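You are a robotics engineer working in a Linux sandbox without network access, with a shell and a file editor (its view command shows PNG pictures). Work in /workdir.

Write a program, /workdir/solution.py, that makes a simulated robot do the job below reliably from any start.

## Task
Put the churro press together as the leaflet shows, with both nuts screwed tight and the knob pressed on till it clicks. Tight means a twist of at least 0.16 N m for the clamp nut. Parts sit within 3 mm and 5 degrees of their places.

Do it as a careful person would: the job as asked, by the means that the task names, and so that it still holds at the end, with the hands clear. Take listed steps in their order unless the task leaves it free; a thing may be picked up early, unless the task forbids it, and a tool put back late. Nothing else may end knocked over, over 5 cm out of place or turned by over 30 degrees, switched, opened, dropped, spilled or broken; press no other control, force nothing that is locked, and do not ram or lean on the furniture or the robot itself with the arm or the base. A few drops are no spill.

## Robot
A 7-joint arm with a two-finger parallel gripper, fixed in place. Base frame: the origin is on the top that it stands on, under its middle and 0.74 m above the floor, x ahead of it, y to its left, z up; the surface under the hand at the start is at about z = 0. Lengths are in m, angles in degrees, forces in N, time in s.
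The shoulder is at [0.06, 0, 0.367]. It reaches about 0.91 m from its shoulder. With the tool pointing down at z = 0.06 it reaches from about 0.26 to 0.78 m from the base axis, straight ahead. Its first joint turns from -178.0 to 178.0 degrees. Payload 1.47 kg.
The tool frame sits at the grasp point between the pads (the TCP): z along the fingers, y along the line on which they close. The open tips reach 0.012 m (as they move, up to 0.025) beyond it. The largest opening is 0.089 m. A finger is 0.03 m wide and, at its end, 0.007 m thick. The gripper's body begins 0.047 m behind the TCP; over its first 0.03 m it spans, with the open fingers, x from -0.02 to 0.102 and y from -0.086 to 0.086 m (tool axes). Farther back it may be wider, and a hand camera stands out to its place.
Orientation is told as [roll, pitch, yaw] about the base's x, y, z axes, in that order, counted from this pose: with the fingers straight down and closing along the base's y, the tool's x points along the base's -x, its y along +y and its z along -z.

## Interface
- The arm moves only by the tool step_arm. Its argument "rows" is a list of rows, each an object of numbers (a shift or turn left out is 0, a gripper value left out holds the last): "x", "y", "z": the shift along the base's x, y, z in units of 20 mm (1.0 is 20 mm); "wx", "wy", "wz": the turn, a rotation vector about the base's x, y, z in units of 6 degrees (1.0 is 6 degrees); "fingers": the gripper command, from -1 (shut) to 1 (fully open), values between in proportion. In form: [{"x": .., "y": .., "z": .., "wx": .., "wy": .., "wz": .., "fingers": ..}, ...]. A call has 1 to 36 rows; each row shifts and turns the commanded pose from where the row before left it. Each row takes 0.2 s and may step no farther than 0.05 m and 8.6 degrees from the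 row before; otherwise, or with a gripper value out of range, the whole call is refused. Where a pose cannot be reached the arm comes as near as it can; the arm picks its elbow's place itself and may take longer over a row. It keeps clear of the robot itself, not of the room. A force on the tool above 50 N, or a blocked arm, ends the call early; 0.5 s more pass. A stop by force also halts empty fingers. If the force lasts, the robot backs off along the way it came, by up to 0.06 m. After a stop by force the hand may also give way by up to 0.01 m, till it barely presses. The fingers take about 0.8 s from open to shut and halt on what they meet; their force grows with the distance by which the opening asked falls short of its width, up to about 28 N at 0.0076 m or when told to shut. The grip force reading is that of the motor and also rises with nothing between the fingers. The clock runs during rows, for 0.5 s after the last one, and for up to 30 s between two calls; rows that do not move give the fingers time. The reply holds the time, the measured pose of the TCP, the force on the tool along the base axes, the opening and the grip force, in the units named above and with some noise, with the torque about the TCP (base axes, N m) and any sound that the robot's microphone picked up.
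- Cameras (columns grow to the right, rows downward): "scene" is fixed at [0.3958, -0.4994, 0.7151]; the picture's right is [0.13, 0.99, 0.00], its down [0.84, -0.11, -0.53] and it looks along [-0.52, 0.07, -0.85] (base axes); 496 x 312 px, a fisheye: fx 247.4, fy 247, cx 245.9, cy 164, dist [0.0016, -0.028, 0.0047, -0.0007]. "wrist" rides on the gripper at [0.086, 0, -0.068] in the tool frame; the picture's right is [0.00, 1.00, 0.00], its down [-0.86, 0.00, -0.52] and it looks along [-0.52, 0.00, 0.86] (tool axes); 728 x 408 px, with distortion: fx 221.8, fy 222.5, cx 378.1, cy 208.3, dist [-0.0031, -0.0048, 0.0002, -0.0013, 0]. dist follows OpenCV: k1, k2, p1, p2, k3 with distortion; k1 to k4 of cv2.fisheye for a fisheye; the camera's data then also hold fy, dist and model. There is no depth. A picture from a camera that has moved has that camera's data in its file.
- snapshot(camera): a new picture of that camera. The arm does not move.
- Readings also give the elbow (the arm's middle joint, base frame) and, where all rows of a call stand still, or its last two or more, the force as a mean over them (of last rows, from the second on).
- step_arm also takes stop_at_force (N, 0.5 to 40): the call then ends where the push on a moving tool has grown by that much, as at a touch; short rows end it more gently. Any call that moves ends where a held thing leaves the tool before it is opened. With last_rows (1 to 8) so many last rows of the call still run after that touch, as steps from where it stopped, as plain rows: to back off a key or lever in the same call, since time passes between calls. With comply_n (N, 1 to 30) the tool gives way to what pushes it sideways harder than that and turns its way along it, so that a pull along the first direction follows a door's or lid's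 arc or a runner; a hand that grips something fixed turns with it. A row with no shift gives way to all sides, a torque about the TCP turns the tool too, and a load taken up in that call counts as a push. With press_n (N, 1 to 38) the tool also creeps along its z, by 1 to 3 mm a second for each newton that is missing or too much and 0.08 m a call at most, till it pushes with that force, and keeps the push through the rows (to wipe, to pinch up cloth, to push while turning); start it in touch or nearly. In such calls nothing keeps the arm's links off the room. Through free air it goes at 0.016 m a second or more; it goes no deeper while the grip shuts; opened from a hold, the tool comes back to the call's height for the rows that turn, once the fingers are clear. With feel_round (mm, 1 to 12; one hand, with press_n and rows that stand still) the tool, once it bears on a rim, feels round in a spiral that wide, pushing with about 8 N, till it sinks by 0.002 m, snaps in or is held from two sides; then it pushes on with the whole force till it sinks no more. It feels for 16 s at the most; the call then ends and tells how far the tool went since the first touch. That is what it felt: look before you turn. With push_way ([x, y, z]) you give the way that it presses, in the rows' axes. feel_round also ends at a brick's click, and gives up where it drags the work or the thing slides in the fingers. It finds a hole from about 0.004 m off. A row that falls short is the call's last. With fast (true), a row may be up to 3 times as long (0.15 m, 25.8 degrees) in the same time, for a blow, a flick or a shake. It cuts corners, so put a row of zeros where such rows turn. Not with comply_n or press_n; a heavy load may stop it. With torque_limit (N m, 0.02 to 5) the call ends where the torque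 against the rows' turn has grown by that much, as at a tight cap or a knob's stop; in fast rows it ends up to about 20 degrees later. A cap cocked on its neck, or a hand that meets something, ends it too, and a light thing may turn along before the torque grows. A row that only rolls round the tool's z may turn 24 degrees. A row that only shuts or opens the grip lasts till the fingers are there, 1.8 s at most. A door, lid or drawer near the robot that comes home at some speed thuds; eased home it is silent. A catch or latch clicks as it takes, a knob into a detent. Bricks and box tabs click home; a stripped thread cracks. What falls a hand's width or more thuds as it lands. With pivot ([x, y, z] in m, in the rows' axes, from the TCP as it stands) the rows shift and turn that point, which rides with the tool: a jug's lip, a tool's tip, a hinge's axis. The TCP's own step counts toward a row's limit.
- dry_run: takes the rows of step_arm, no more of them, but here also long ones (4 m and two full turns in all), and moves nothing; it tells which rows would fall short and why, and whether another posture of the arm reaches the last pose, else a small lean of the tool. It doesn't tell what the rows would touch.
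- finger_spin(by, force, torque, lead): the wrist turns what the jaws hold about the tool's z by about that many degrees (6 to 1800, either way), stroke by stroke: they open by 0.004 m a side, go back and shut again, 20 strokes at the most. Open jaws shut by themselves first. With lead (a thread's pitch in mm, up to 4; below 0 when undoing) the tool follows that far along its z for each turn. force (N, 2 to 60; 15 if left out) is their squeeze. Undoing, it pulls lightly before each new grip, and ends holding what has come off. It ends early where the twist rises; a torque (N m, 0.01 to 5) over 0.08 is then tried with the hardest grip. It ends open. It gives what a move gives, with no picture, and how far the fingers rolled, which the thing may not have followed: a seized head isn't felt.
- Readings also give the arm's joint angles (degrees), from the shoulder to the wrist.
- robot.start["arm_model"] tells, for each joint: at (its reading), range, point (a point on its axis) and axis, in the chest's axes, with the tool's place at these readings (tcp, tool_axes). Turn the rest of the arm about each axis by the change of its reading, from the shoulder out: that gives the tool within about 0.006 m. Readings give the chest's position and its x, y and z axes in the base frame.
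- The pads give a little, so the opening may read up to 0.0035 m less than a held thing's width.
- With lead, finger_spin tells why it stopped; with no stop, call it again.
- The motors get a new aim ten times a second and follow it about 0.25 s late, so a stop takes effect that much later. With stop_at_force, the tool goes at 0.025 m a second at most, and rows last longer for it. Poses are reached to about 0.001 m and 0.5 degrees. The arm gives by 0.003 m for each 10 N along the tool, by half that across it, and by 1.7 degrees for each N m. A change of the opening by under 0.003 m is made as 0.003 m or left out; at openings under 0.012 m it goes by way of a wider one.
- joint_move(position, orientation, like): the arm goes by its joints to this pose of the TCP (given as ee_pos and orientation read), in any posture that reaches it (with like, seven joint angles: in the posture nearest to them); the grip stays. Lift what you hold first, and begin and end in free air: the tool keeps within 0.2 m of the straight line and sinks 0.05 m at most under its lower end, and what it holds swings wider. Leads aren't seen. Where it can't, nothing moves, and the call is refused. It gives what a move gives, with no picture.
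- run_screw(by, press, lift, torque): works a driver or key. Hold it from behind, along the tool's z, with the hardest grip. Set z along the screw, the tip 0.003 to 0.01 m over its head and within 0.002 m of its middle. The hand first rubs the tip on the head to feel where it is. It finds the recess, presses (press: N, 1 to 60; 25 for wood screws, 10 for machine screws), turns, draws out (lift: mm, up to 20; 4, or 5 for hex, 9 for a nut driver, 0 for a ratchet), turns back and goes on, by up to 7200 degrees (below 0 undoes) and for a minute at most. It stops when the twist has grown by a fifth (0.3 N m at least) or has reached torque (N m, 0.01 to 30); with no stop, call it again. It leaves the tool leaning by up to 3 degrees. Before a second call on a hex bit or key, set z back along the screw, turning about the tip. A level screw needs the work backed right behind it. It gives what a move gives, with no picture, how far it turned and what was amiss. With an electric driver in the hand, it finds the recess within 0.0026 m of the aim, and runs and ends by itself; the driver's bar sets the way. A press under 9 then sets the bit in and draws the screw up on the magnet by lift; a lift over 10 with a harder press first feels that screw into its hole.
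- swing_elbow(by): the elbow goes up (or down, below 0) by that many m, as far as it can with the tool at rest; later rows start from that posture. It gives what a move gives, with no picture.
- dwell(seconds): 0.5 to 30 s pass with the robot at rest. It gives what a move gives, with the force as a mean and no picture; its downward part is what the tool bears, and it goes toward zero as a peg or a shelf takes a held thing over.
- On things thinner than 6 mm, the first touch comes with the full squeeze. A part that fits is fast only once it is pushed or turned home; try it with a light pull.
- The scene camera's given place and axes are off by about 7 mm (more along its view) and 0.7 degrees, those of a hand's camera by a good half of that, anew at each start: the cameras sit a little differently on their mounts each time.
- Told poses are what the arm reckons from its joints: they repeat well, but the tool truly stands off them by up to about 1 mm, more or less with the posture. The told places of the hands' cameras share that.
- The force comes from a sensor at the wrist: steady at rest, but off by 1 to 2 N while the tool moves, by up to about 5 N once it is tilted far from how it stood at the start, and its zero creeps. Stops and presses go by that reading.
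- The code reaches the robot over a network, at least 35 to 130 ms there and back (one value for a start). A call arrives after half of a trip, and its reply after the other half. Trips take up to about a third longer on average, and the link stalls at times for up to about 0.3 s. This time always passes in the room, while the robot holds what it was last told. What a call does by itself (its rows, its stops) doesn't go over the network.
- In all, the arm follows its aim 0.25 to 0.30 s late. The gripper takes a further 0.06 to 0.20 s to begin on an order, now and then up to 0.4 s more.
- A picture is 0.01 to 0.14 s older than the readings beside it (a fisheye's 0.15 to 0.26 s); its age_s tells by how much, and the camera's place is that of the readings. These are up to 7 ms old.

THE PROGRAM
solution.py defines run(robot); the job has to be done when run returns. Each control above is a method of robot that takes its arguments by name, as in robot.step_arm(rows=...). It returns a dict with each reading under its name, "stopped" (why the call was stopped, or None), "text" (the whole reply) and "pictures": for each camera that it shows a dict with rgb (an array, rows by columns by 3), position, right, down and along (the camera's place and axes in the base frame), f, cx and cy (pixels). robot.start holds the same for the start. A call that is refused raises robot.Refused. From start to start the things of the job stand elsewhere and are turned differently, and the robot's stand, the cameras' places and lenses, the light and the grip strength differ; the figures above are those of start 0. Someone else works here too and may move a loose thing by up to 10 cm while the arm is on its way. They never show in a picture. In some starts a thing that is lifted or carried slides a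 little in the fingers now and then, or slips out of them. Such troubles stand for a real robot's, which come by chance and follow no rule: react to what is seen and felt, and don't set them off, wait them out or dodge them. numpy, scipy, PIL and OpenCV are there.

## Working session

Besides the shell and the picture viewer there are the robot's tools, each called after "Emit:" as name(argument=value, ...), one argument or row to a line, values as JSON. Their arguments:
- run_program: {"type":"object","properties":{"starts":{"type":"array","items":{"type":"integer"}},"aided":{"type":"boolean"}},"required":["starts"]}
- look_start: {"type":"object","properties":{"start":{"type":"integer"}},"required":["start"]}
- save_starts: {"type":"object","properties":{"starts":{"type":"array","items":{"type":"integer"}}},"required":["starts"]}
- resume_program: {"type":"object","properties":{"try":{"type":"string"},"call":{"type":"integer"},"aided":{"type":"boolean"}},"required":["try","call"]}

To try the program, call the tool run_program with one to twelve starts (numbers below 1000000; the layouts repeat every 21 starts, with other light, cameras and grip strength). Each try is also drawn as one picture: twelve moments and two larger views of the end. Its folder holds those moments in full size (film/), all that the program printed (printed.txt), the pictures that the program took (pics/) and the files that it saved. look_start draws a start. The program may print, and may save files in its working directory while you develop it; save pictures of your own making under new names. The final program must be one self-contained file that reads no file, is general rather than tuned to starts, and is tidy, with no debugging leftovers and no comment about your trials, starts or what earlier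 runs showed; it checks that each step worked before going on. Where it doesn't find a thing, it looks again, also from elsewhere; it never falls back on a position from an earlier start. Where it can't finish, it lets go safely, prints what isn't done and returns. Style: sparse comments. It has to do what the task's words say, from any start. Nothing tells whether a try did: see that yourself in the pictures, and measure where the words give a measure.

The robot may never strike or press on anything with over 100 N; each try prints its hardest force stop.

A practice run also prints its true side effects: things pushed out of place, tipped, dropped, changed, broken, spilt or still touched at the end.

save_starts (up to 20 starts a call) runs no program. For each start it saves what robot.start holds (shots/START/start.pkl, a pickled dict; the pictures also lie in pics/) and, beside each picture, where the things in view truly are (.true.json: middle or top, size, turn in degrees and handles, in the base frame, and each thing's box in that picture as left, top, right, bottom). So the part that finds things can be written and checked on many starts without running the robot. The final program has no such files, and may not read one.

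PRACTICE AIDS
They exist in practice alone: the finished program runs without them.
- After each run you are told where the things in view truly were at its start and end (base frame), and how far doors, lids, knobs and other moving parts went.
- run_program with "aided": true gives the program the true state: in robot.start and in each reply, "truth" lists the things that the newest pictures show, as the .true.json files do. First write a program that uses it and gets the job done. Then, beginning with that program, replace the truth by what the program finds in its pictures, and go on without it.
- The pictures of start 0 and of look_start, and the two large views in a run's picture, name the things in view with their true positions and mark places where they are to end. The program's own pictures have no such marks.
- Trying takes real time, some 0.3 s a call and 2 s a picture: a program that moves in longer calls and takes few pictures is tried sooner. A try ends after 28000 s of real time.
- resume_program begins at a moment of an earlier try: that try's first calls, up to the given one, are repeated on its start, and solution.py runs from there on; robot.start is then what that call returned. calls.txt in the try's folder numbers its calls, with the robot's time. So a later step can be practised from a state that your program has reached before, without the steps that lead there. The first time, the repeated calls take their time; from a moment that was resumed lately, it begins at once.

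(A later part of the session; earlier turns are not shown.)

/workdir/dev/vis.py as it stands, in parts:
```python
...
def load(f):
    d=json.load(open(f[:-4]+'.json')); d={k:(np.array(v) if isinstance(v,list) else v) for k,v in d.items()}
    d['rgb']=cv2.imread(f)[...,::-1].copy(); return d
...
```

```bash
cd /workdir; cat solution.py | sed -n '60,200p'; cat dev/m1.py; cat dev/kin.py; cat dev/vis.py; cat dev/mont.py
```

```text
def run(robot):
    a=A(robot)
    y=-168; pick(a,'pan',[.3956,.3079],y,u(y+90)*.0265,.005,.02,.002)
    y=SY+180; put(a,'pan',S+u(y+90)*-.0265,y,.07,.04,.02)
    y=np.degrees(-1.3373); pick(a,'plate',[.1761,.2157],y,u(y+90)*.0191,.002,.028,.016)
    y=SY; put(a,'plate',S+u(y+90)*.0191,y,.28,.095,.028)
    pick(a,'holder',[.4621,.4104],270,0,.026,.078,.059)
    put(a,'holder',S,SY+180+50,.15,.115,.072)
    pick(a,'nozzle',[.4298,.015],90,0,.033,.066,.05)
    put(a,'nozzle',S,SY+180+50,.185,.1415,.062)
    pick(a,'ring',[.3402,.2026],180,0,.0035,.066,.05,close=.046)
    put(a,'ring',S,SY+180+50,.16,.1415,.062)
    a.z(.38)
from meas import *
names=['stand0','stand1','stand2','stand3','stand4','stand5','standlow0','standlow1','standlow2','standlow3','mount0']
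V=[snap(n) for n in names]
def model(x,v):
    a,b,r,z=x['base']; d,r1,z1,r2,z2=x['post']
    c=[(rrect(a,b,r,z),'far')]
    for s in (1,-1): c+=[(circle(r1,z1,(s*d,0),24),'all'),(circle(r2,z2,(s*d,0),16),'far')]
    c+=[(rrect(a,b,r,x['z0'][0]),'near')]
    return place(c,x['p'])
x0=dict(m=np.zeros(10),p=[.291,-.044,np.radians(-84)],base=[.11,.065,.012,.012],post=[.075,.009,.072,.004,.245],z0=[0.012])
x,_,_=fit(V,lambda x,v:[model(x,v)[i] for i in (0,5)],x0,dict(m=range(6),p=None),rngs=(10,6,4,3,2))
x,_,_=fit(V,model,x,dict(m=range(6),p=None,post=[0,1,2,3],base=[2,3],z0=None),rngs=(6,4,3,2,1.5))
x,o,rs=fit(V,model,x,dict(m=range(6),p=None,post=[0,1,2,3],base=None,z0=None),rngs=(2,1.5))
x2,o,rs=fit(V,model,x,dict(m=None,p=None,post=[0,1,2,3],base=None,z0=None),rngs=(2,1.5))
draw(V[:3]+V[6:9],model,x,'/workdir/dev/m.png')
pickle.dump(x,open('/workdir/dev/x1.pkl','wb'))
import numpy as np
from scipy.spatial.transform import Rotation as Rot
def rotm(a,q):
    K=np.array([[0,-a[2],a[1]],[a[2],0,-a[0]],[-a[1],a[0],0]])
    return np.eye(3)+np.sin(q)*K+(1-np.cos(q))*K@K
def zero_model(m,chest):
    pts=np.array(m['point'])+chest; ax=np.array(m['axis']); ax/=np.linalg.norm(ax,axis=1)[:,None]
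    tcp=np.array(m['tcp'])+chest; R=np.array(m['tool_axes']).T
    for i in range(6,-1,-1):
        Q=rotm(ax[i],-np.radians(m['at'][i]))
        pts[i+1:]=(pts[i+1:]-pts[i])@Q.T+pts[i]; ax[i+1:]=ax[i+1:]@Q.T
        tcp=Q@(tcp-pts[i])+pts[i]; R=Q@R
    return pts,ax,tcp,R
if __name__=='__main__':
    import pickle
    np.set_printoptions(precision=4,suppress=True)
    for s in (0,4,12):
        d=pickle.load(open(f'shots/{s}/start.pkl','rb'))
        for x in zero_model(d['arm_model'],np.array(d['chest position'])): print(x)
    for s in range(20):
        d=pickle.load(open(f'shots/{s}/start.pkl','rb'))
        p=d['pictures']['wrist']
        R=Rot.from_euler('xyz',d['orientation'],degrees=True).as_matrix()@np.diag([-1,1,-1])
        print(s,p['f'],p['fy'],p['cx'],p['cy'],p['dist'],R.T@(p['position']-d['ee_pos']),R.T@p['along'],R.T@p['right'],p['age_s'])
import numpy as np, cv2, json, pickle
def load(f):
    d=json.load(open(f[:-4]+'.json')); d={k:(np.array(v) if isinstance(v,list) else v) for k,v in d.items()}
    d['rgb']=cv2.imread(f)[...,::-1].copy(); return d
def proj(c,P):
    Q=(np.atleast_2d(P)-c['position'])@np.array([c['right'],c['down'],c['along']]).T
    k=c['dist']
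    if c['model']=='fisheye':
        r=np.hypot(Q[:,0],Q[:,1]); t=np.arctan2(r,Q[:,2]); td=t*(1+k[0]*t**2+k[1]*t**4+k[2]*t**6+k[3]*t**8)
        x,y=Q[:,0]/r*td,Q[:,1]/r*td
    else:
        a,b=Q[:,0]/Q[:,2],Q[:,1]/Q[:,2]; r=a*a+b*b; s=1+k[0]*r+k[1]*r*r+k[4]*r**3
        x=a*s+2*k[2]*a*b+k[3]*(r+2*a*a); y=b*s+k[2]*(r+2*b*b)+2*k[3]*a*b
    return np.c_[x*c['f']+c['cx'],y*c['fy']+c['cy']]
def ray(c,uv):
    K=np.array([[c['f'],0,c['cx']],[0,c['fy'],c['cy']],[0,0,1]]); uv=np.array(uv,float).reshape(-1,1,2)
    n=(cv2.fisheye.undistortPoints(uv,K,c['dist']) if c['model']=='fisheye' else cv2.undistortPoints(uv,K,c['dist'])).reshape(-1,2)
    return np.c_[n,np.ones(len(n))]@np.array([c['right'],c['down'],c['along']])
import sys,cv2,numpy as np
out=sys.argv[1]; cols=int(sys.argv[2]); sc=float(sys.argv[3]); rot=sys.argv[4]=='r'
ims=[cv2.imread(f) for f in sys.argv[5:]]
ims=[cv2.resize(i[::-1,::-1] if rot else i,None,fx=sc,fy=sc,interpolation=cv2.INTER_CUBIC) for i in ims]
h=max(i.shape[0] for i in ims); w=max(i.shape[1] for i in ims)
ims=[cv2.copyMakeBorder(i,0,h-i.shape[0],0,w-i.shape[1],0) for i in ims]
for i,f in zip(ims,sys.argv[5:]): cv2.putText(i,f.split('/')[-1][:-4],(3,12),0,0.4,(0,255,255))
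while len(ims)%cols: ims.append(ims[0]*0)
cv2.imwrite(out,np.vstack([np.hstack(ims[i:i+cols]) for i in range(0,len(ims),cols)]))
```

View /workdir/start0/pics/000_scene.png

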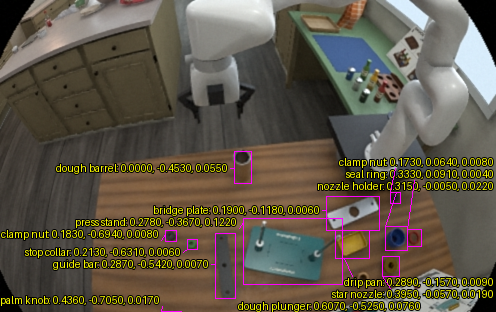

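View /workdir/start0/pics/000_wrist.png

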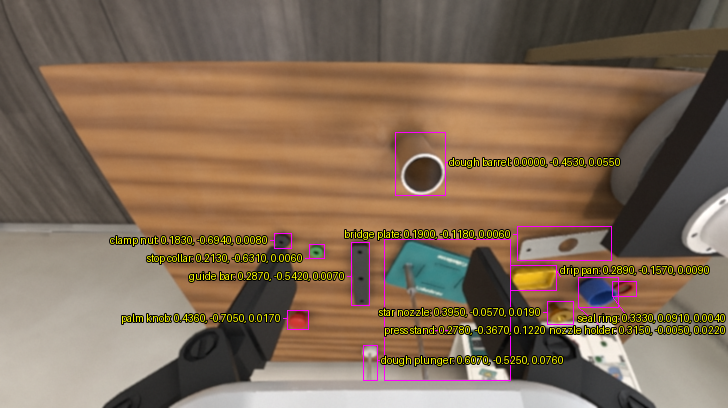

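```bash
cd /workdir; cat > dev/snapmont.py <<'E'
import sys,pickle,cv2,numpy as np
run,out,cols,sc=sys.argv[1],sys.argv[2],int(sys.argv[3]),float(sys.argv[4])
T=[]
for n in sys.argv[5:]:
    im=pickle.load(open(f'/workdir/runs/{run}/snap_{n}.pkl','rb'))['pictures']['wrist']['rgb'][...,::-1]
    im=cv2.resize(im[100:408,190:550],None,fx=sc,fy=sc,interpolation=cv2.INTER_CUBIC); im=(255*(im/255)**.8).astype(np.uint8)
    cv2.putText(im,n,(3,12),0,.45,(0,255,255)); T.append(im)
while len(T)%cols: T.append(T[0]*0)
cv2.imwrite(out,np.vstack([np.hstack(T[i:i+cols]) for i in range(0,len(T),cols)]))
E
ls runs/008_start10; python3 dev/snapmont.py 008_start10 dev/w0.png 4 1.2 holder_pre holder_grip holder_over holder_in nozzle_pre nozzle_grip nozzle_lift nozzle_over ring_pre ring_grip ring_over ring_done; sed -n 40,60p solution.py; grep -n -i -A14 nozzle runs/008_start10/printed.txt | head -60
```

```text
calls.txt
film
film.png
pics
printed.txt
snap_holder_done.pkl
snap_holder_grip.pkl
snap_holder_in.pkl
snap_holder_lift.pkl
snap_holder_over.pkl
snap_holder_pre.pkl
snap_nozzle_done.pkl
snap_nozzle_grip.pkl
snap_nozzle_in.pkl
snap_nozzle_lift.pkl
snap_nozzle_over.pkl
snap_nozzle_pre.pkl
snap_pan_done.pkl
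snap_pan_grip.pkl
snap_pan_in.pkl
snap_pan_lift.pkl
snap_pan_over.pkl
snap_pan_pre.pkl
snap_plate_done.pkl
snap_plate_grip.pkl
snap_plate_in.pkl
snap_plate_lift.pkl
snap_plate_over.pkl
snap_plate_pre.pkl
snap_ring_done.pkl
snap_ring_grip.pkl
snap_ring_in.pkl
snap_ring_lift.pkl
snap_ring_over.pkl
snap_ring_pre.pkl
solution.py
    def over(s,p,yaw,h=.38):
        s.z(h,tag='up'); s.jm([p[0],p[1],h],yaw)
    def snap(s,name,cam='wrist'):
        r=s.r.snapshot(camera=cam); r=dict(r); r['state']={k:v for k,v in s.last.items() if k!='pictures'}
        pickle.dump(r,open(f'snap_{name}.pkl','wb')); return r
    def truth(s,name,guess):
        c=[np.array(t['centre']) for t in s.last.get('truth',[]) if name in t['name']]
        if c:
            b=min(c,key=lambda q:np.linalg.norm(q[:2]-guess[:2]))
            if np.linalg.norm(b[:2]-guess[:2])>.003: print('MOVED',name,b); return np.r_[b[:2],0]
        return np.r_[guess[:2],0]
S=np.array([.291,-.0427,0]); SY=np.degrees(-1.4668)
def pick(a,name,c,yaw,off,zt,w0,w,h=.38,close=0):
    a.over(c,yaw,h); a.grip(w0); a.z(zt+tip(w)+.06); a.snap(name+'_pre')
    c=a.truth(name,np.array(c))+off
    a.go([c[0],c[1],zt+tip(w)+.025]); a.settle(); a.z(zt+tip(w),v=.005,stop_at_force=4); a.dwell()
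    a.grip(close); a.snap(name+'_grip'); a.z(a.cp[2]+.04,v=.01); a.dwell(); a.snap(name+'_lift')
def put(a,name,p,yaw,z0,z1,w0,h=.38,f=5):
    a.over(p,yaw,h); a.dwell(); a.z(z0); a.settle(); a.snap(name+'_over'); a.z(z1,v=.005,stop_at_force=f); a.dwell(); a.snap(name+'_in')
    a.grip(w0); a.z(a.cp[2]+.05,v=.02); a.snap(name+'_done')
def run(robot):
```

View /workdir/dev/w0.png

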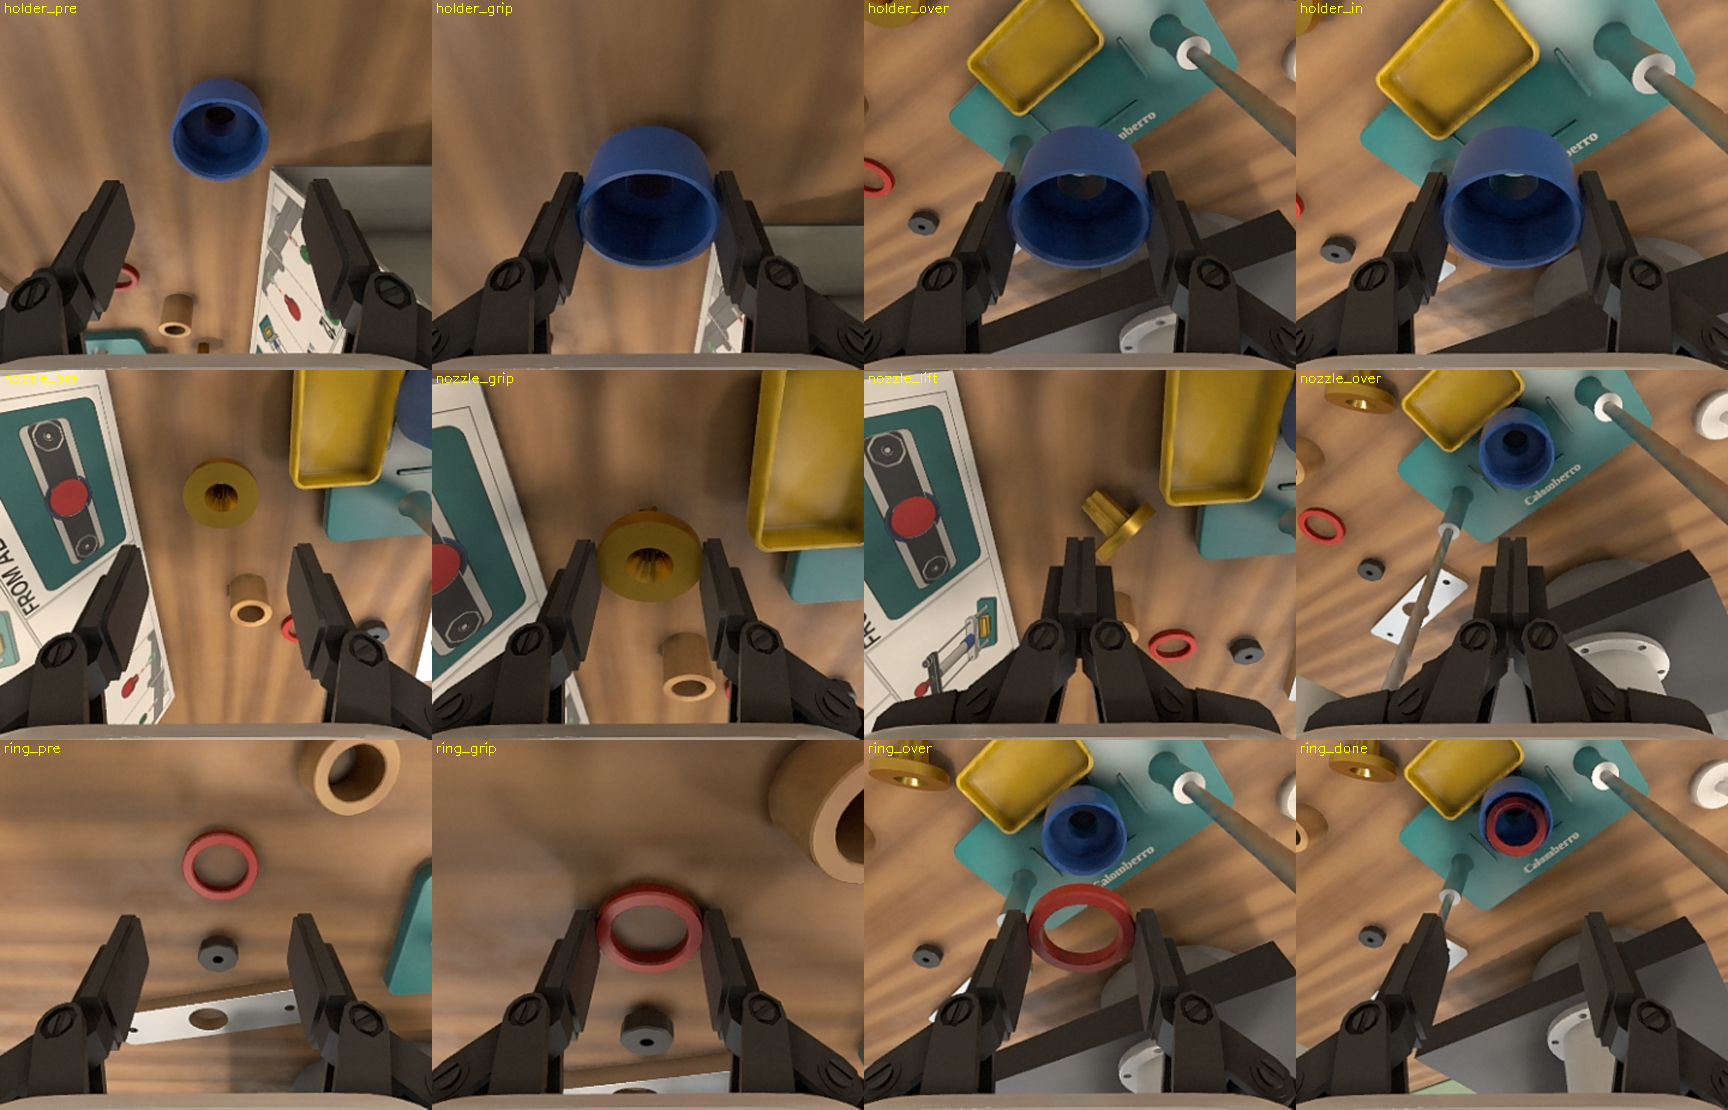

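View /workdir/dev/over0.png

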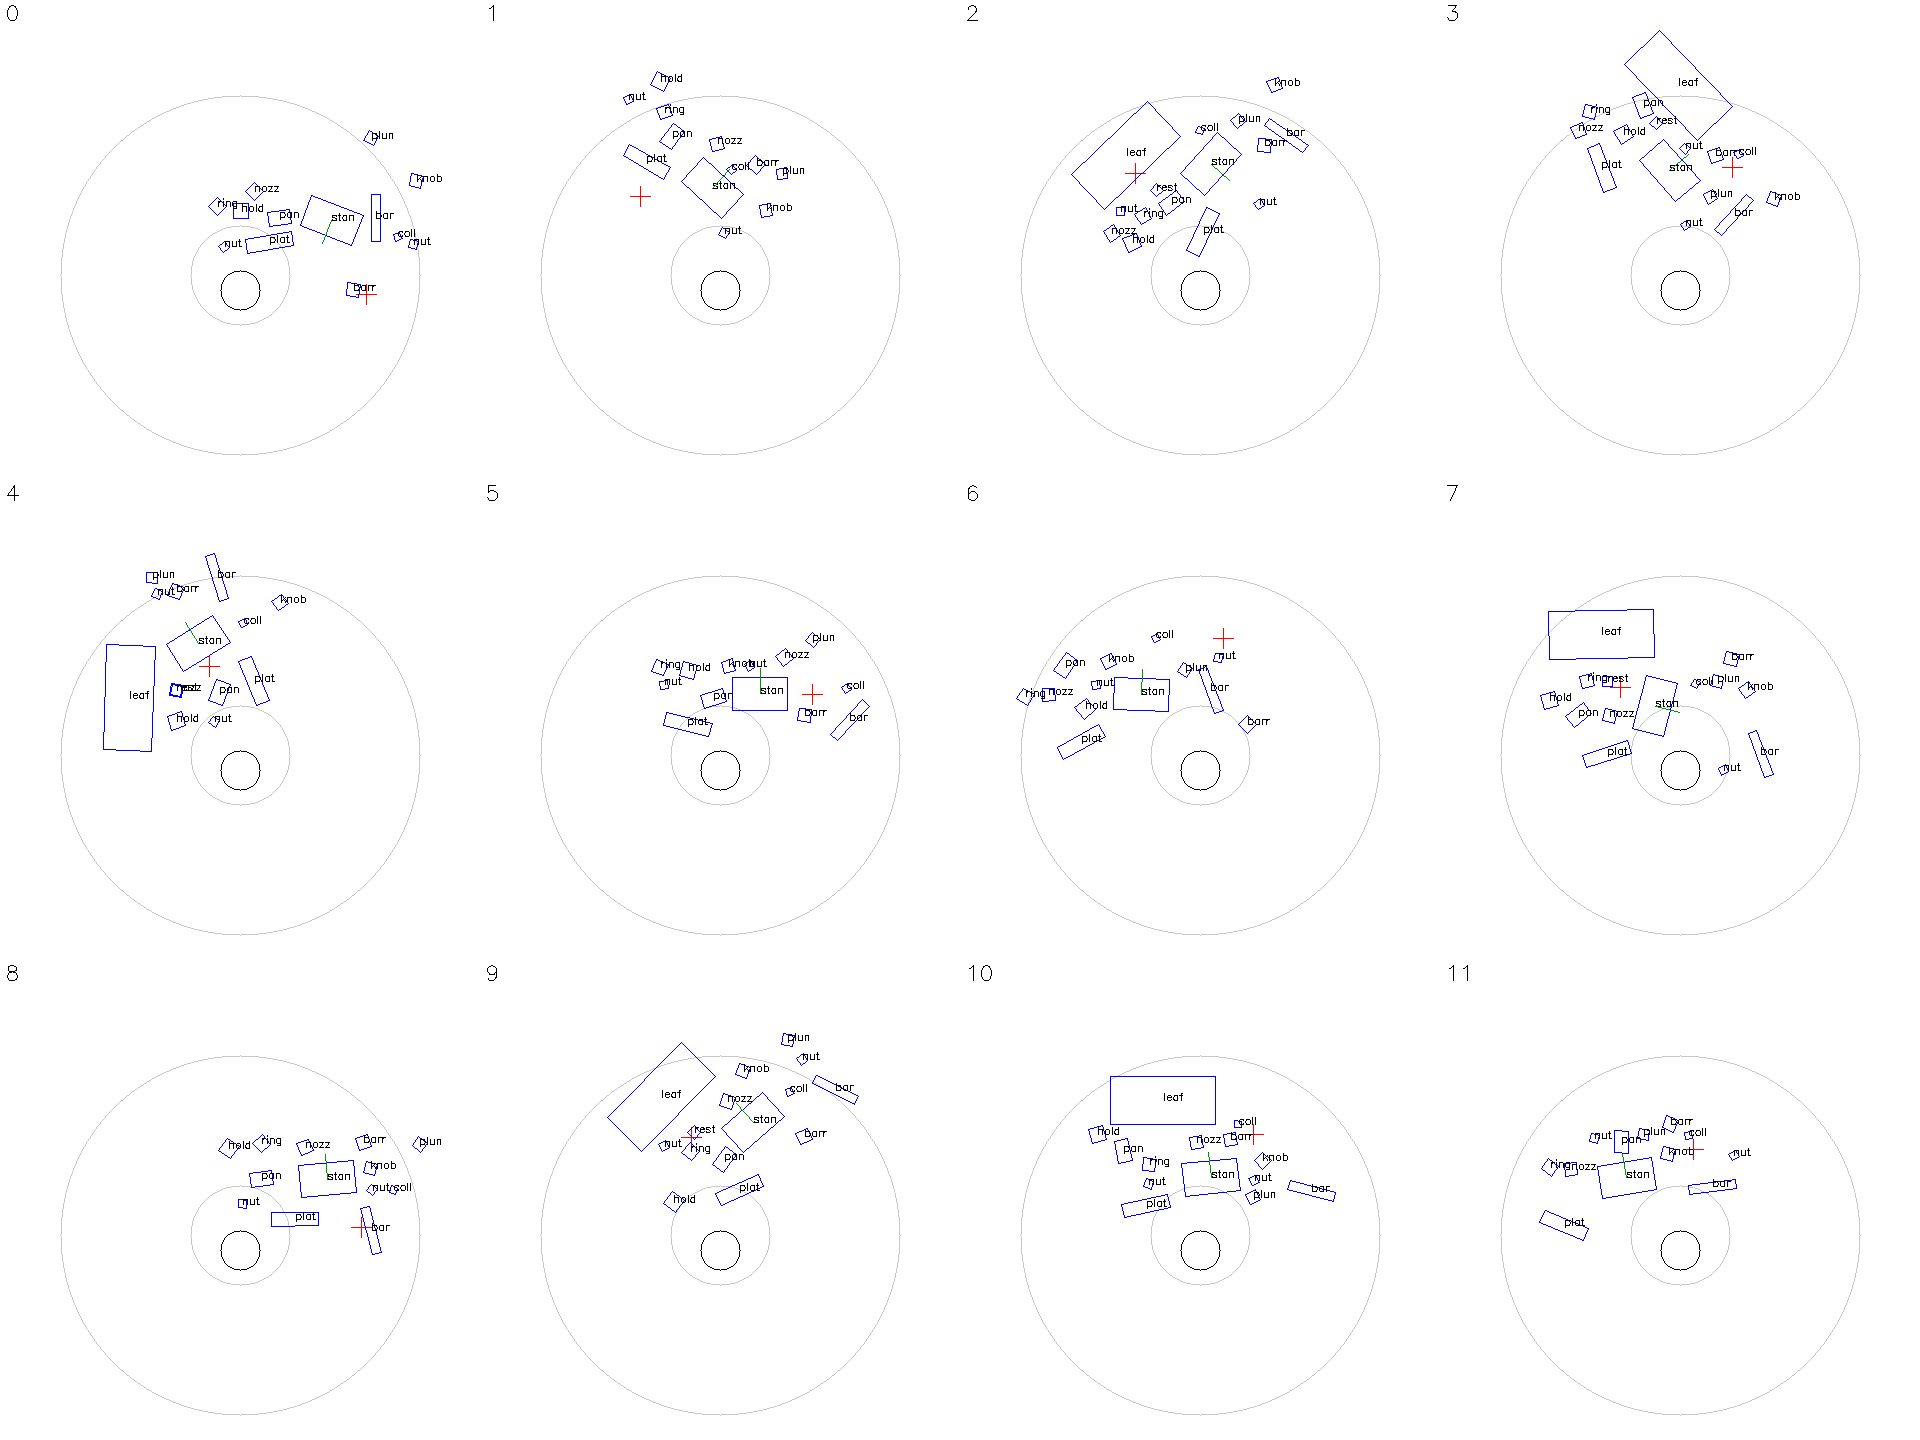

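View /workdir/dev/over1.png

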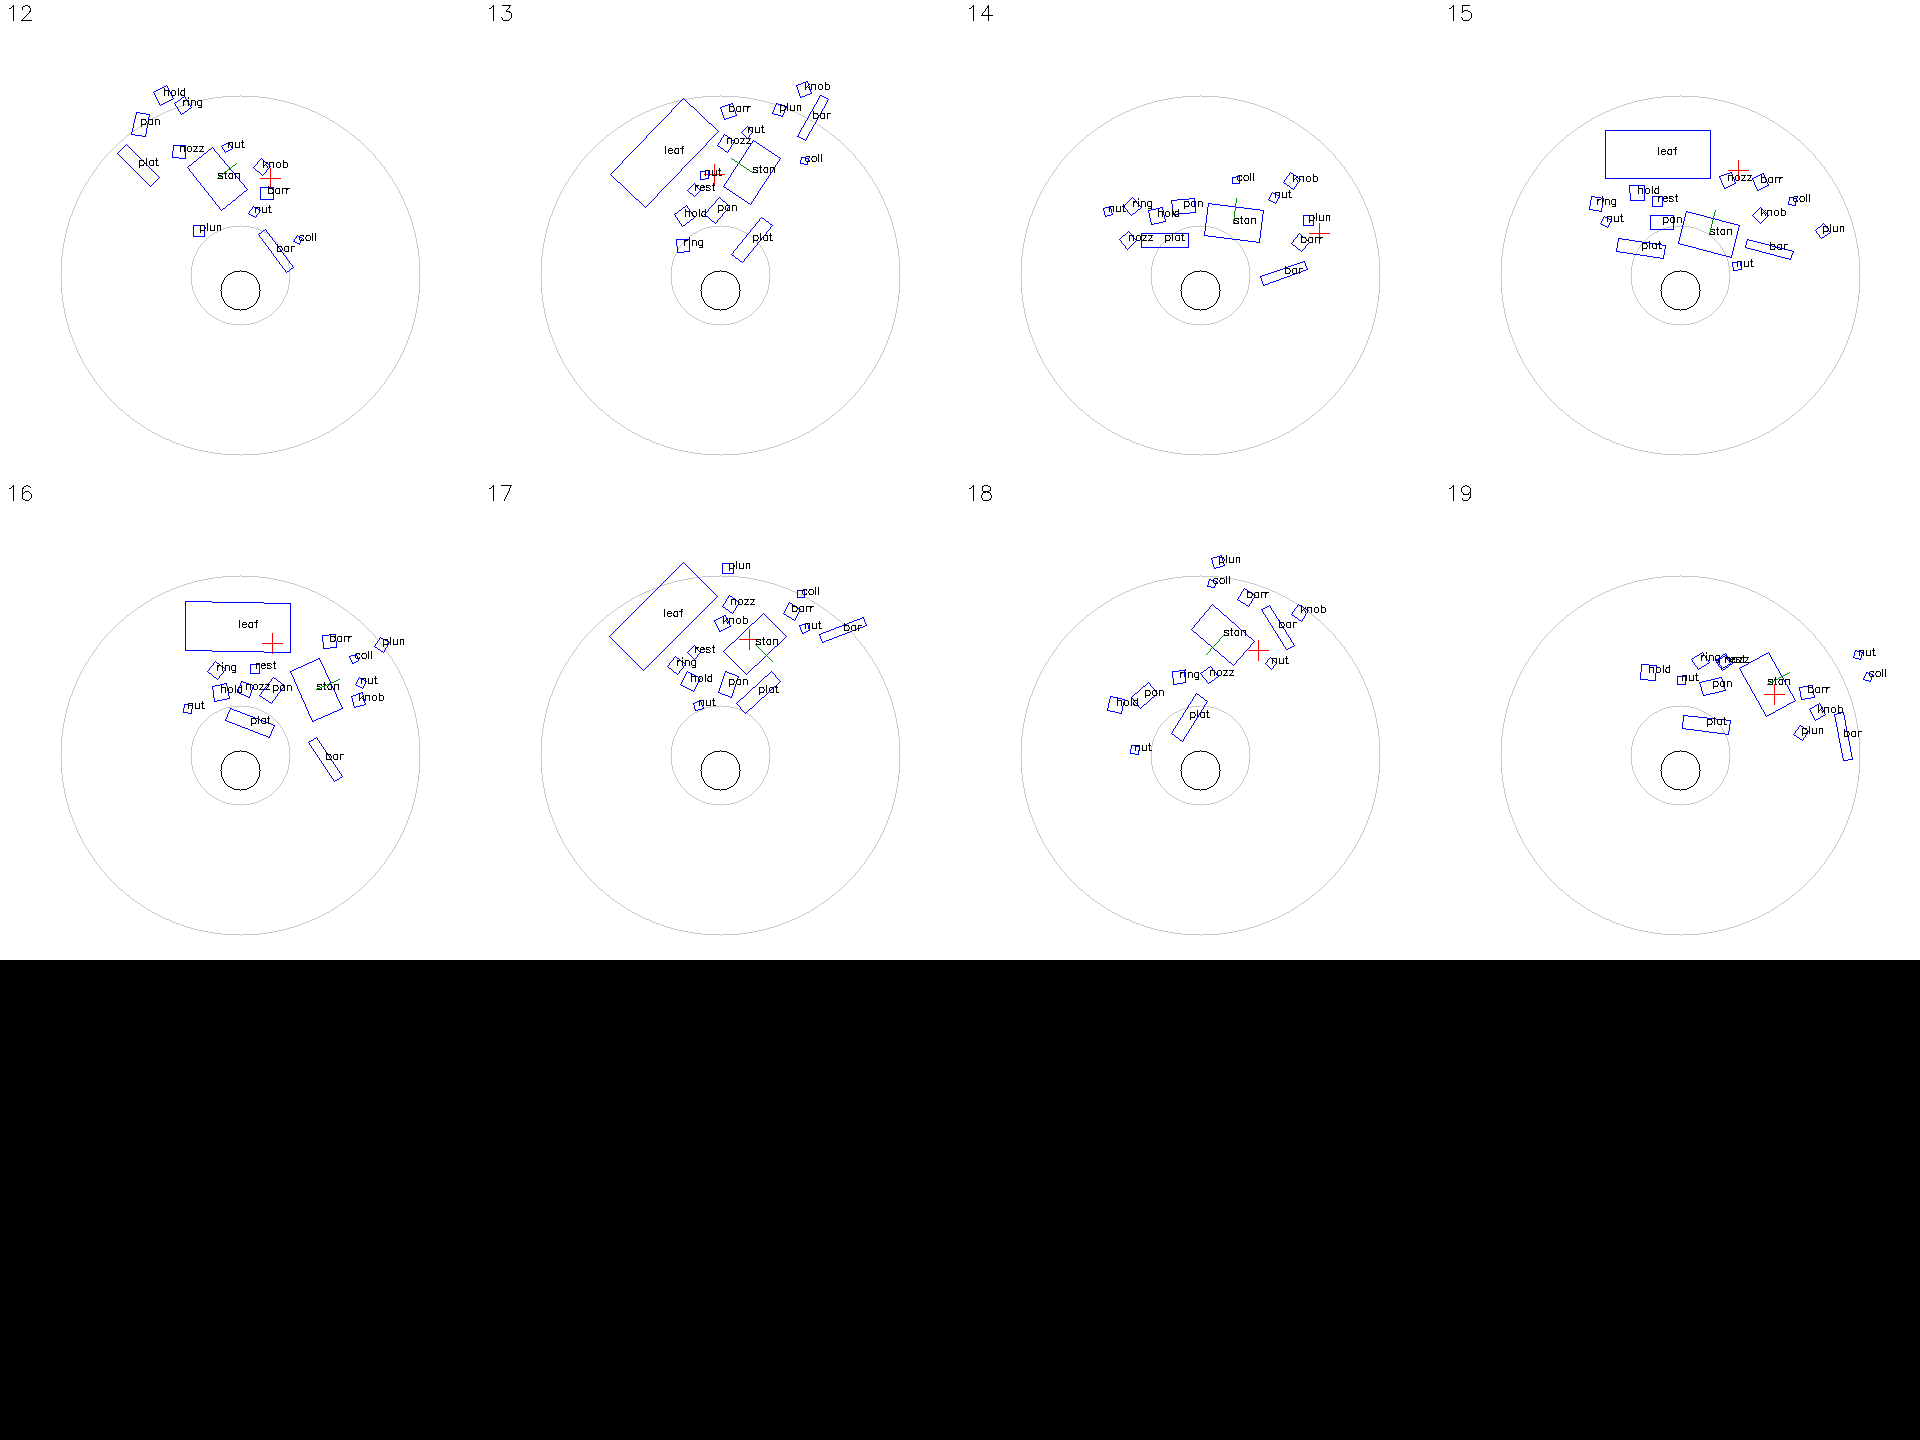

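```bash
cd /workdir; cat dev/over.py | head -30; python3 - <<'E'
import json,glob,numpy as np,pickle
T={}
for s in range(20):
    d={}
    for f in sorted(glob.glob(f'shots/{s}/pics/*.true.json')):
        j=json.load(open(f)); j=j if isinstance(j,list) else j.get('things',j)
        for t in j:
            k=(t['name'],round(t['centre'][0],2),round(t['centre'][1],2)); d[k]=t
    T[s]=list(d.values())
for t in T[11]: print({k:v for k,v in t.items() if k!='box'})
E
grep -v "^  settle" runs/008_start10/printed.txt | sed -n 38,62p | cut -c1-200
```

```text
import pickle, json, numpy as np, cv2, glob
tiles=[]
for s in range(20):
    d=pickle.load(open(f'shots/{s}/start.pkl','rb'))
    th={}
    for c in ('scene','wrist'):
        for t in json.load(open(f'shots/{s}/pics/000_{c}.true.json'))['things']:
            th[(t['name'],tuple(t['centre']))]=t
    print('--',s,d['ee_pos'],d['orientation'],d['joint angles'], np.round(d['pictures']['scene']['position'],2), d['pictures']['wrist']['f'], d['pictures']['wrist']['rgb'].shape, d['pictures']['scene']['rgb'].shape,d['pictures']['scene']['f'], len(th))
    im=np.full((480,480,3),255,np.uint8)
    P=lambda x,y:(int(240-y*250),int(290-x*250))
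    cv2.circle(im,P(0,0),20,(0,0,0),1)
    cv2.circle(im,P(0.06,0),int(.72*250),(200,200,200),1)
    cv2.circle(im,P(0.06,0),int(.2*250),(200,200,200),1)
    cv2.drawMarker(im,P(*d['ee_pos'][:2]),(0,0,255))
    for t in th.values():
        c=t['centre'];a=np.radians(t['yaw']);R=np.array([[np.cos(a),-np.sin(a)],[np.sin(a),np.cos(a)]])
        pts=[P(*(np.array(c[:2])+R@np.array([i*t['size'][0]/2,j*t['size'][1]/2]))) for i,j in((1,1),(1,-1),(-1,-1),(-1,1))]
        cv2.polylines(im,[np.array(pts)],True,(255,0,0),1)
        cv2.putText(im,t['name'].split()[-1][:4],P(*c[:2]),0,0.35,(0,0,0))
        if t['name']=='press stand':
            cv2.line(im,P(*c[:2]),P(*(np.array(c[:2])+R@[0,.1])),(0,150,0),1)
    cv2.putText(im,str(s),(5,20),0,0.7,(0,0,0))
    tiles.append(im)
for k in range(2):
    cv2.imwrite(f'dev/over{k}.png',np.vstack([np.hstack((tiles+[tiles[0]*0]*4)[k*12+i*4:k*12+i*4+4]) for i in range(3)]))
{'name': 'press stand', 'centre': [0.289, 0.213, 0.122], 'size': [0.22, 0.13, 0.245], 'yaw': -81.0, 'tilt': 0, 'foot_top_z': [0.0, 0.245]}
{'name': 'drip pan', 'centre': [0.432, 0.234, 0.009], 'size': [0.09, 0.056, 0.018], 'yaw': -2.0, 'tilt': 0, 'foot_top_z': [0.0, 0.018]}
{'name': 'bridge plate', 'centre': [0.098, 0.463, 0.006], 'size': [0.188, 0.054, 0.012], 'yaw': -113.0, 'tilt': 0, 'foot_top_z': [0.0, 0.012]}
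{'name': 'star nozzle', 'centre': [0.323, 0.436, 0.019], 'size': [0.05, 0.05, 0.037], 'yaw': 97.0, 'tilt': 0, 'foot_top_z': [0.0, 0.037]}
{'name': 'seal ring', 'centre': [0.33, 0.519, 0.004], 'size': [0.05, 0.05, 0.008], 'yaw': -126.0, 'tilt': 0, 'foot_top_z': [0.0, 0.008]}
{'name': 'dough barrel', 'centre': [0.504, 0.039, 0.055], 'size': [0.051, 0.051, 0.11], 'yaw': 69.0, 'tilt': 0, 'foot_top_z': [0.0, 0.11]}
{'name': 'dough plunger', 'centre': [0.462, 0.145, 0.076], 'size': [0.043, 0.043, 0.152], 'yaw': -100.0, 'tilt': 0, 'foot_top_z': [0.0, 0.152]}
{'name': 'guide bar', 'centre': [0.253, -0.129, 0.007], 'size': [0.188, 0.036, 0.014], 'yaw': 97.0, 'tilt': 0, 'foot_top_z': [0.0, 0.014]}
{'name': 'stop collar', 'centre': [0.458, -0.034, 0.006], 'size': [0.028, 0.027, 0.012], 'yaw': 13.0, 'tilt': 0, 'foot_top_z': [0.0, 0.012]}
{'name': 'clamp nut', 'centre': [0.446, 0.341, 0.008], 'size': [0.032, 0.032, 0.015], 'yaw': 76.0, 'tilt': 0, 'foot_top_z': [0.0, 0.015]}
{'name': 'clamp nut', 'centre': [0.378, -0.215, 0.008], 'size': [0.032, 0.032, 0.015], 'yaw': 120.0, 'tilt': 0, 'foot_top_z': [0.0, 0.015]}
{'name': 'palm knob', 'centre': [0.384, 0.048, 0.017], 'size': [0.048, 0.048, 0.034], 'yaw': 169.0, 'tilt': 0, 'foot_top_z': [0.0, 0.034]}
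jm 72.0 [0.4615, 0.4119, 0.3798] e [-0.6  1.5 -0.2] [0.0, 0.1, -89.9] F [-0.3, -0.1, -0.2] M [0.02, -0.04, 0.0] op 0.0279 0.1 
grip 73.8 [0.462, 0.4105, 0.3799] e [-0.1  0.1 -0.1] [-0.1, -0.1, -90.0] F [-0.1, -0.1, 0.0] M [0.01, -0.01, 0.0] op 0.0776 0.0 ['mean force: [-0.11, -0.09, -0.01]']
go 76.0 [0.4618, 0.4104, 0.1067] e [-0.3  0.  -0.4] [-0.1, -0.1, -90.1] F [-0.1, 0.0, -0.2] M [0.0, -0.02, 0.0] op 0.0776 0.1 
go 77.0 [0.4614, 0.4105, 0.0716] e [-0.7  0.1 -0.5] [-0.1, -0.2, -90.1] F [-0.2, -0.2, -0.4] M [0.03, -0.03, -0.01] op 0.0776 0.0 
go 81.0 [0.4627, 0.4104, 0.0468] e [ 0.6  0.  -0.3] [-0.1, -0.1, -90.1] F [-0.1, -0.1, 0.0] M [0.01, -0.01, -0.01] op 0.0776 0.0 
dwell 82.0 [0.4627, 0.4103, 0.047] e [ 0.6 -0.1 -0.1] [-0.1, -0.1, -90.1] F [0.0, -0.1, -0.1] M [0.02, -0.01, 0.0] op 0.0776 0.0 ['mean force: [-0.09, -0.03, 0.0]']
grip 83.8 [0.4626, 0.4104, 0.0471] e [0.5 0.  0. ] [-0.1, -0.1, -90.1] F [-0.1, -0.1, 0.1] M [0.01, 0.0, -0.01] op 0.0584 28.1 ['mean force: [-0.17, -0.08, 0.15]']
go 85.4 [0.462, 0.4099, 0.0869] e [-0.1 -0.5 -0.2] [-0.1, -0.1, -90.1] F [-0.2, -0.1, -0.6] M [0.01, -0.04, 0.0] op 0.0584 27.7 
dwell 86.5 [0.4622, 0.41, 0.0868] e [ 0.1 -0.4 -0.3] [-0.1, -0.1, -90.1] F [-0.2, -0.1, -0.6] M [0.01, -0.04, -0.01] op 0.0584 27.8 ['mean force: [-0.19, -0.05, -0.56]']
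up 88.9 [0.4623, 0.41, 0.3794] e [ 0.2 -0.4 -0.6] [-0.1, -0.1, -90.0] F [-0.1, -0.1, -0.2] M [0.01, -0.02, 0.0] op 0.0584 27.8 
jm 91.1 [0.2905, -0.0432, 0.3797] e [-0.5 -0.5 -0.3] [0.1, -0.1, 146.0] F [0.0, -0.2, -0.5] M [0.03, -0.01, -0.01] op 0.0584 27.9 
dwell 92.1 [0.291, -0.0424, 0.3795] e [ 0.   0.3 -0.5] [0.1, -0.1, 145.9] F [-0.1, 0.0, -0.4] M [-0.01, -0.02, -0.01] op 0.0584 27.6 ['mean force: [-0.12, -0.05, -0.43]']
go 93.9 [0.2912, -0.0428, 0.1503] e [ 0.2 -0.1  0.3] [0.1, -0.1, 145.8] F [-0.1, 0.0, 0.0] M [0.0, -0.05, 0.0] op 0.0584 27.5 
go 96.0 [0.291, -0.0426, 0.1153] e [0.  0.1 0.3] [0.1, -0.1, 145.8] F [-0.3, -0.1, -0.5] M [0.01, -0.04, 0.0] op 0.0584 28.1 
dwell 97.1 [0.291, -0.0426, 0.1152] e [0.  0.1 0.2] [0.1, -0.1, 145.8] F [-0.2, -0.2, -0.5] M [0.03, -0.04, -0.01] op 0.0584 28.0 ['mean force: [-0.25, -0.19, -0.45]']
grip 98.3 [0.291, -0.0426, 0.1152] e [0.  0.1 0.2] [0.1, 0.0, 145.8] F [-0.3, -0.2, -0.1] M [0.03, -0.04, -0.01] op 0.0716 0.2 ['mean force: [-0.27, -0.2, -0.22]']
go 99.5 [0.2906, -0.0424, 0.1655] e [-0.4  0.3  0.5] [0.0, 0.1, 145.9] F [-0.3, 0.1, 0.0] M [-0.02, -0.06, -0.01] op 0.0716 0.1 
up 101.4 [0.2906, -0.0426, 0.3797] e [-0.4  0.1 -0.3] [0.0, 0.0, 145.9] F [-0.4, -0.2, -0.3] M [0.02, -0.04, -0.02] op 0.0716 0.0 
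jm 103.5 [0.4302, 0.0155, 0.3801] e [0.4 0.5 0.1] [0.0, 0.0, 89.8] F [-0.4, 0.0, -0.2] M [0.01, -0.07, 0.0] op 0.0716 0.1 
grip 104.5 [0.4299, 0.0151, 0.3798] e [ 0.1  0.1 -0.2] [0.0, 0.0, 89.8] F [-0.3, -0.1, -0.1] M [0.01, -0.04, 0.0] op 0.0657 0.0 ['mean force: [-0.28, -0.07, -0.08]']
go 106.5 [0.4297, 0.0148, 0.1165] e [-0.1 -0.2  0.6] [0.1, 0.1, 89.8] F [-0.3, -0.1, 0.1] M [0.01, -0.04, 0.0] op 0.0657 0.1 
go 107.4 [0.4299, 0.0151, 0.0815] e [0.1 0.1 0.6] [0.1, 0.1, 89.7] F [-0.1, -0.2, -0.1] M [0.02, -0.02, -0.01] op 0.0657 0.0 
go 109.2 [0.4301, 0.015, 0.0562] e [0.3 0.  0.3] [0.0, 0.1, 89.8] F [-0.2, 0.0, 0.0] M [0.01, -0.03, -0.01] op 0.0657 0.1 
dwell 110.2 [0.4298, 0.015, 0.0562] e [0.  0.  0.3] [0.0, 0.1, 89.8] F [-0.2, -0.1, 0.0] M [0.01, -0.02, -0.01] op 0.0657 0.0 ['mean force: [-0.2, -0.11, 0.02]']
grip 112.0 [0.4296, 0.015, 0.0562] e [-0.2  0.   0.3] [0.0, 0.1, 89.7] F [-0.3, -0.1, 0.2] M [0.02, -0.04, -0.01] op 0.048 28.1 ['mean force: [-0.3, -0.1, 0.26]']
```

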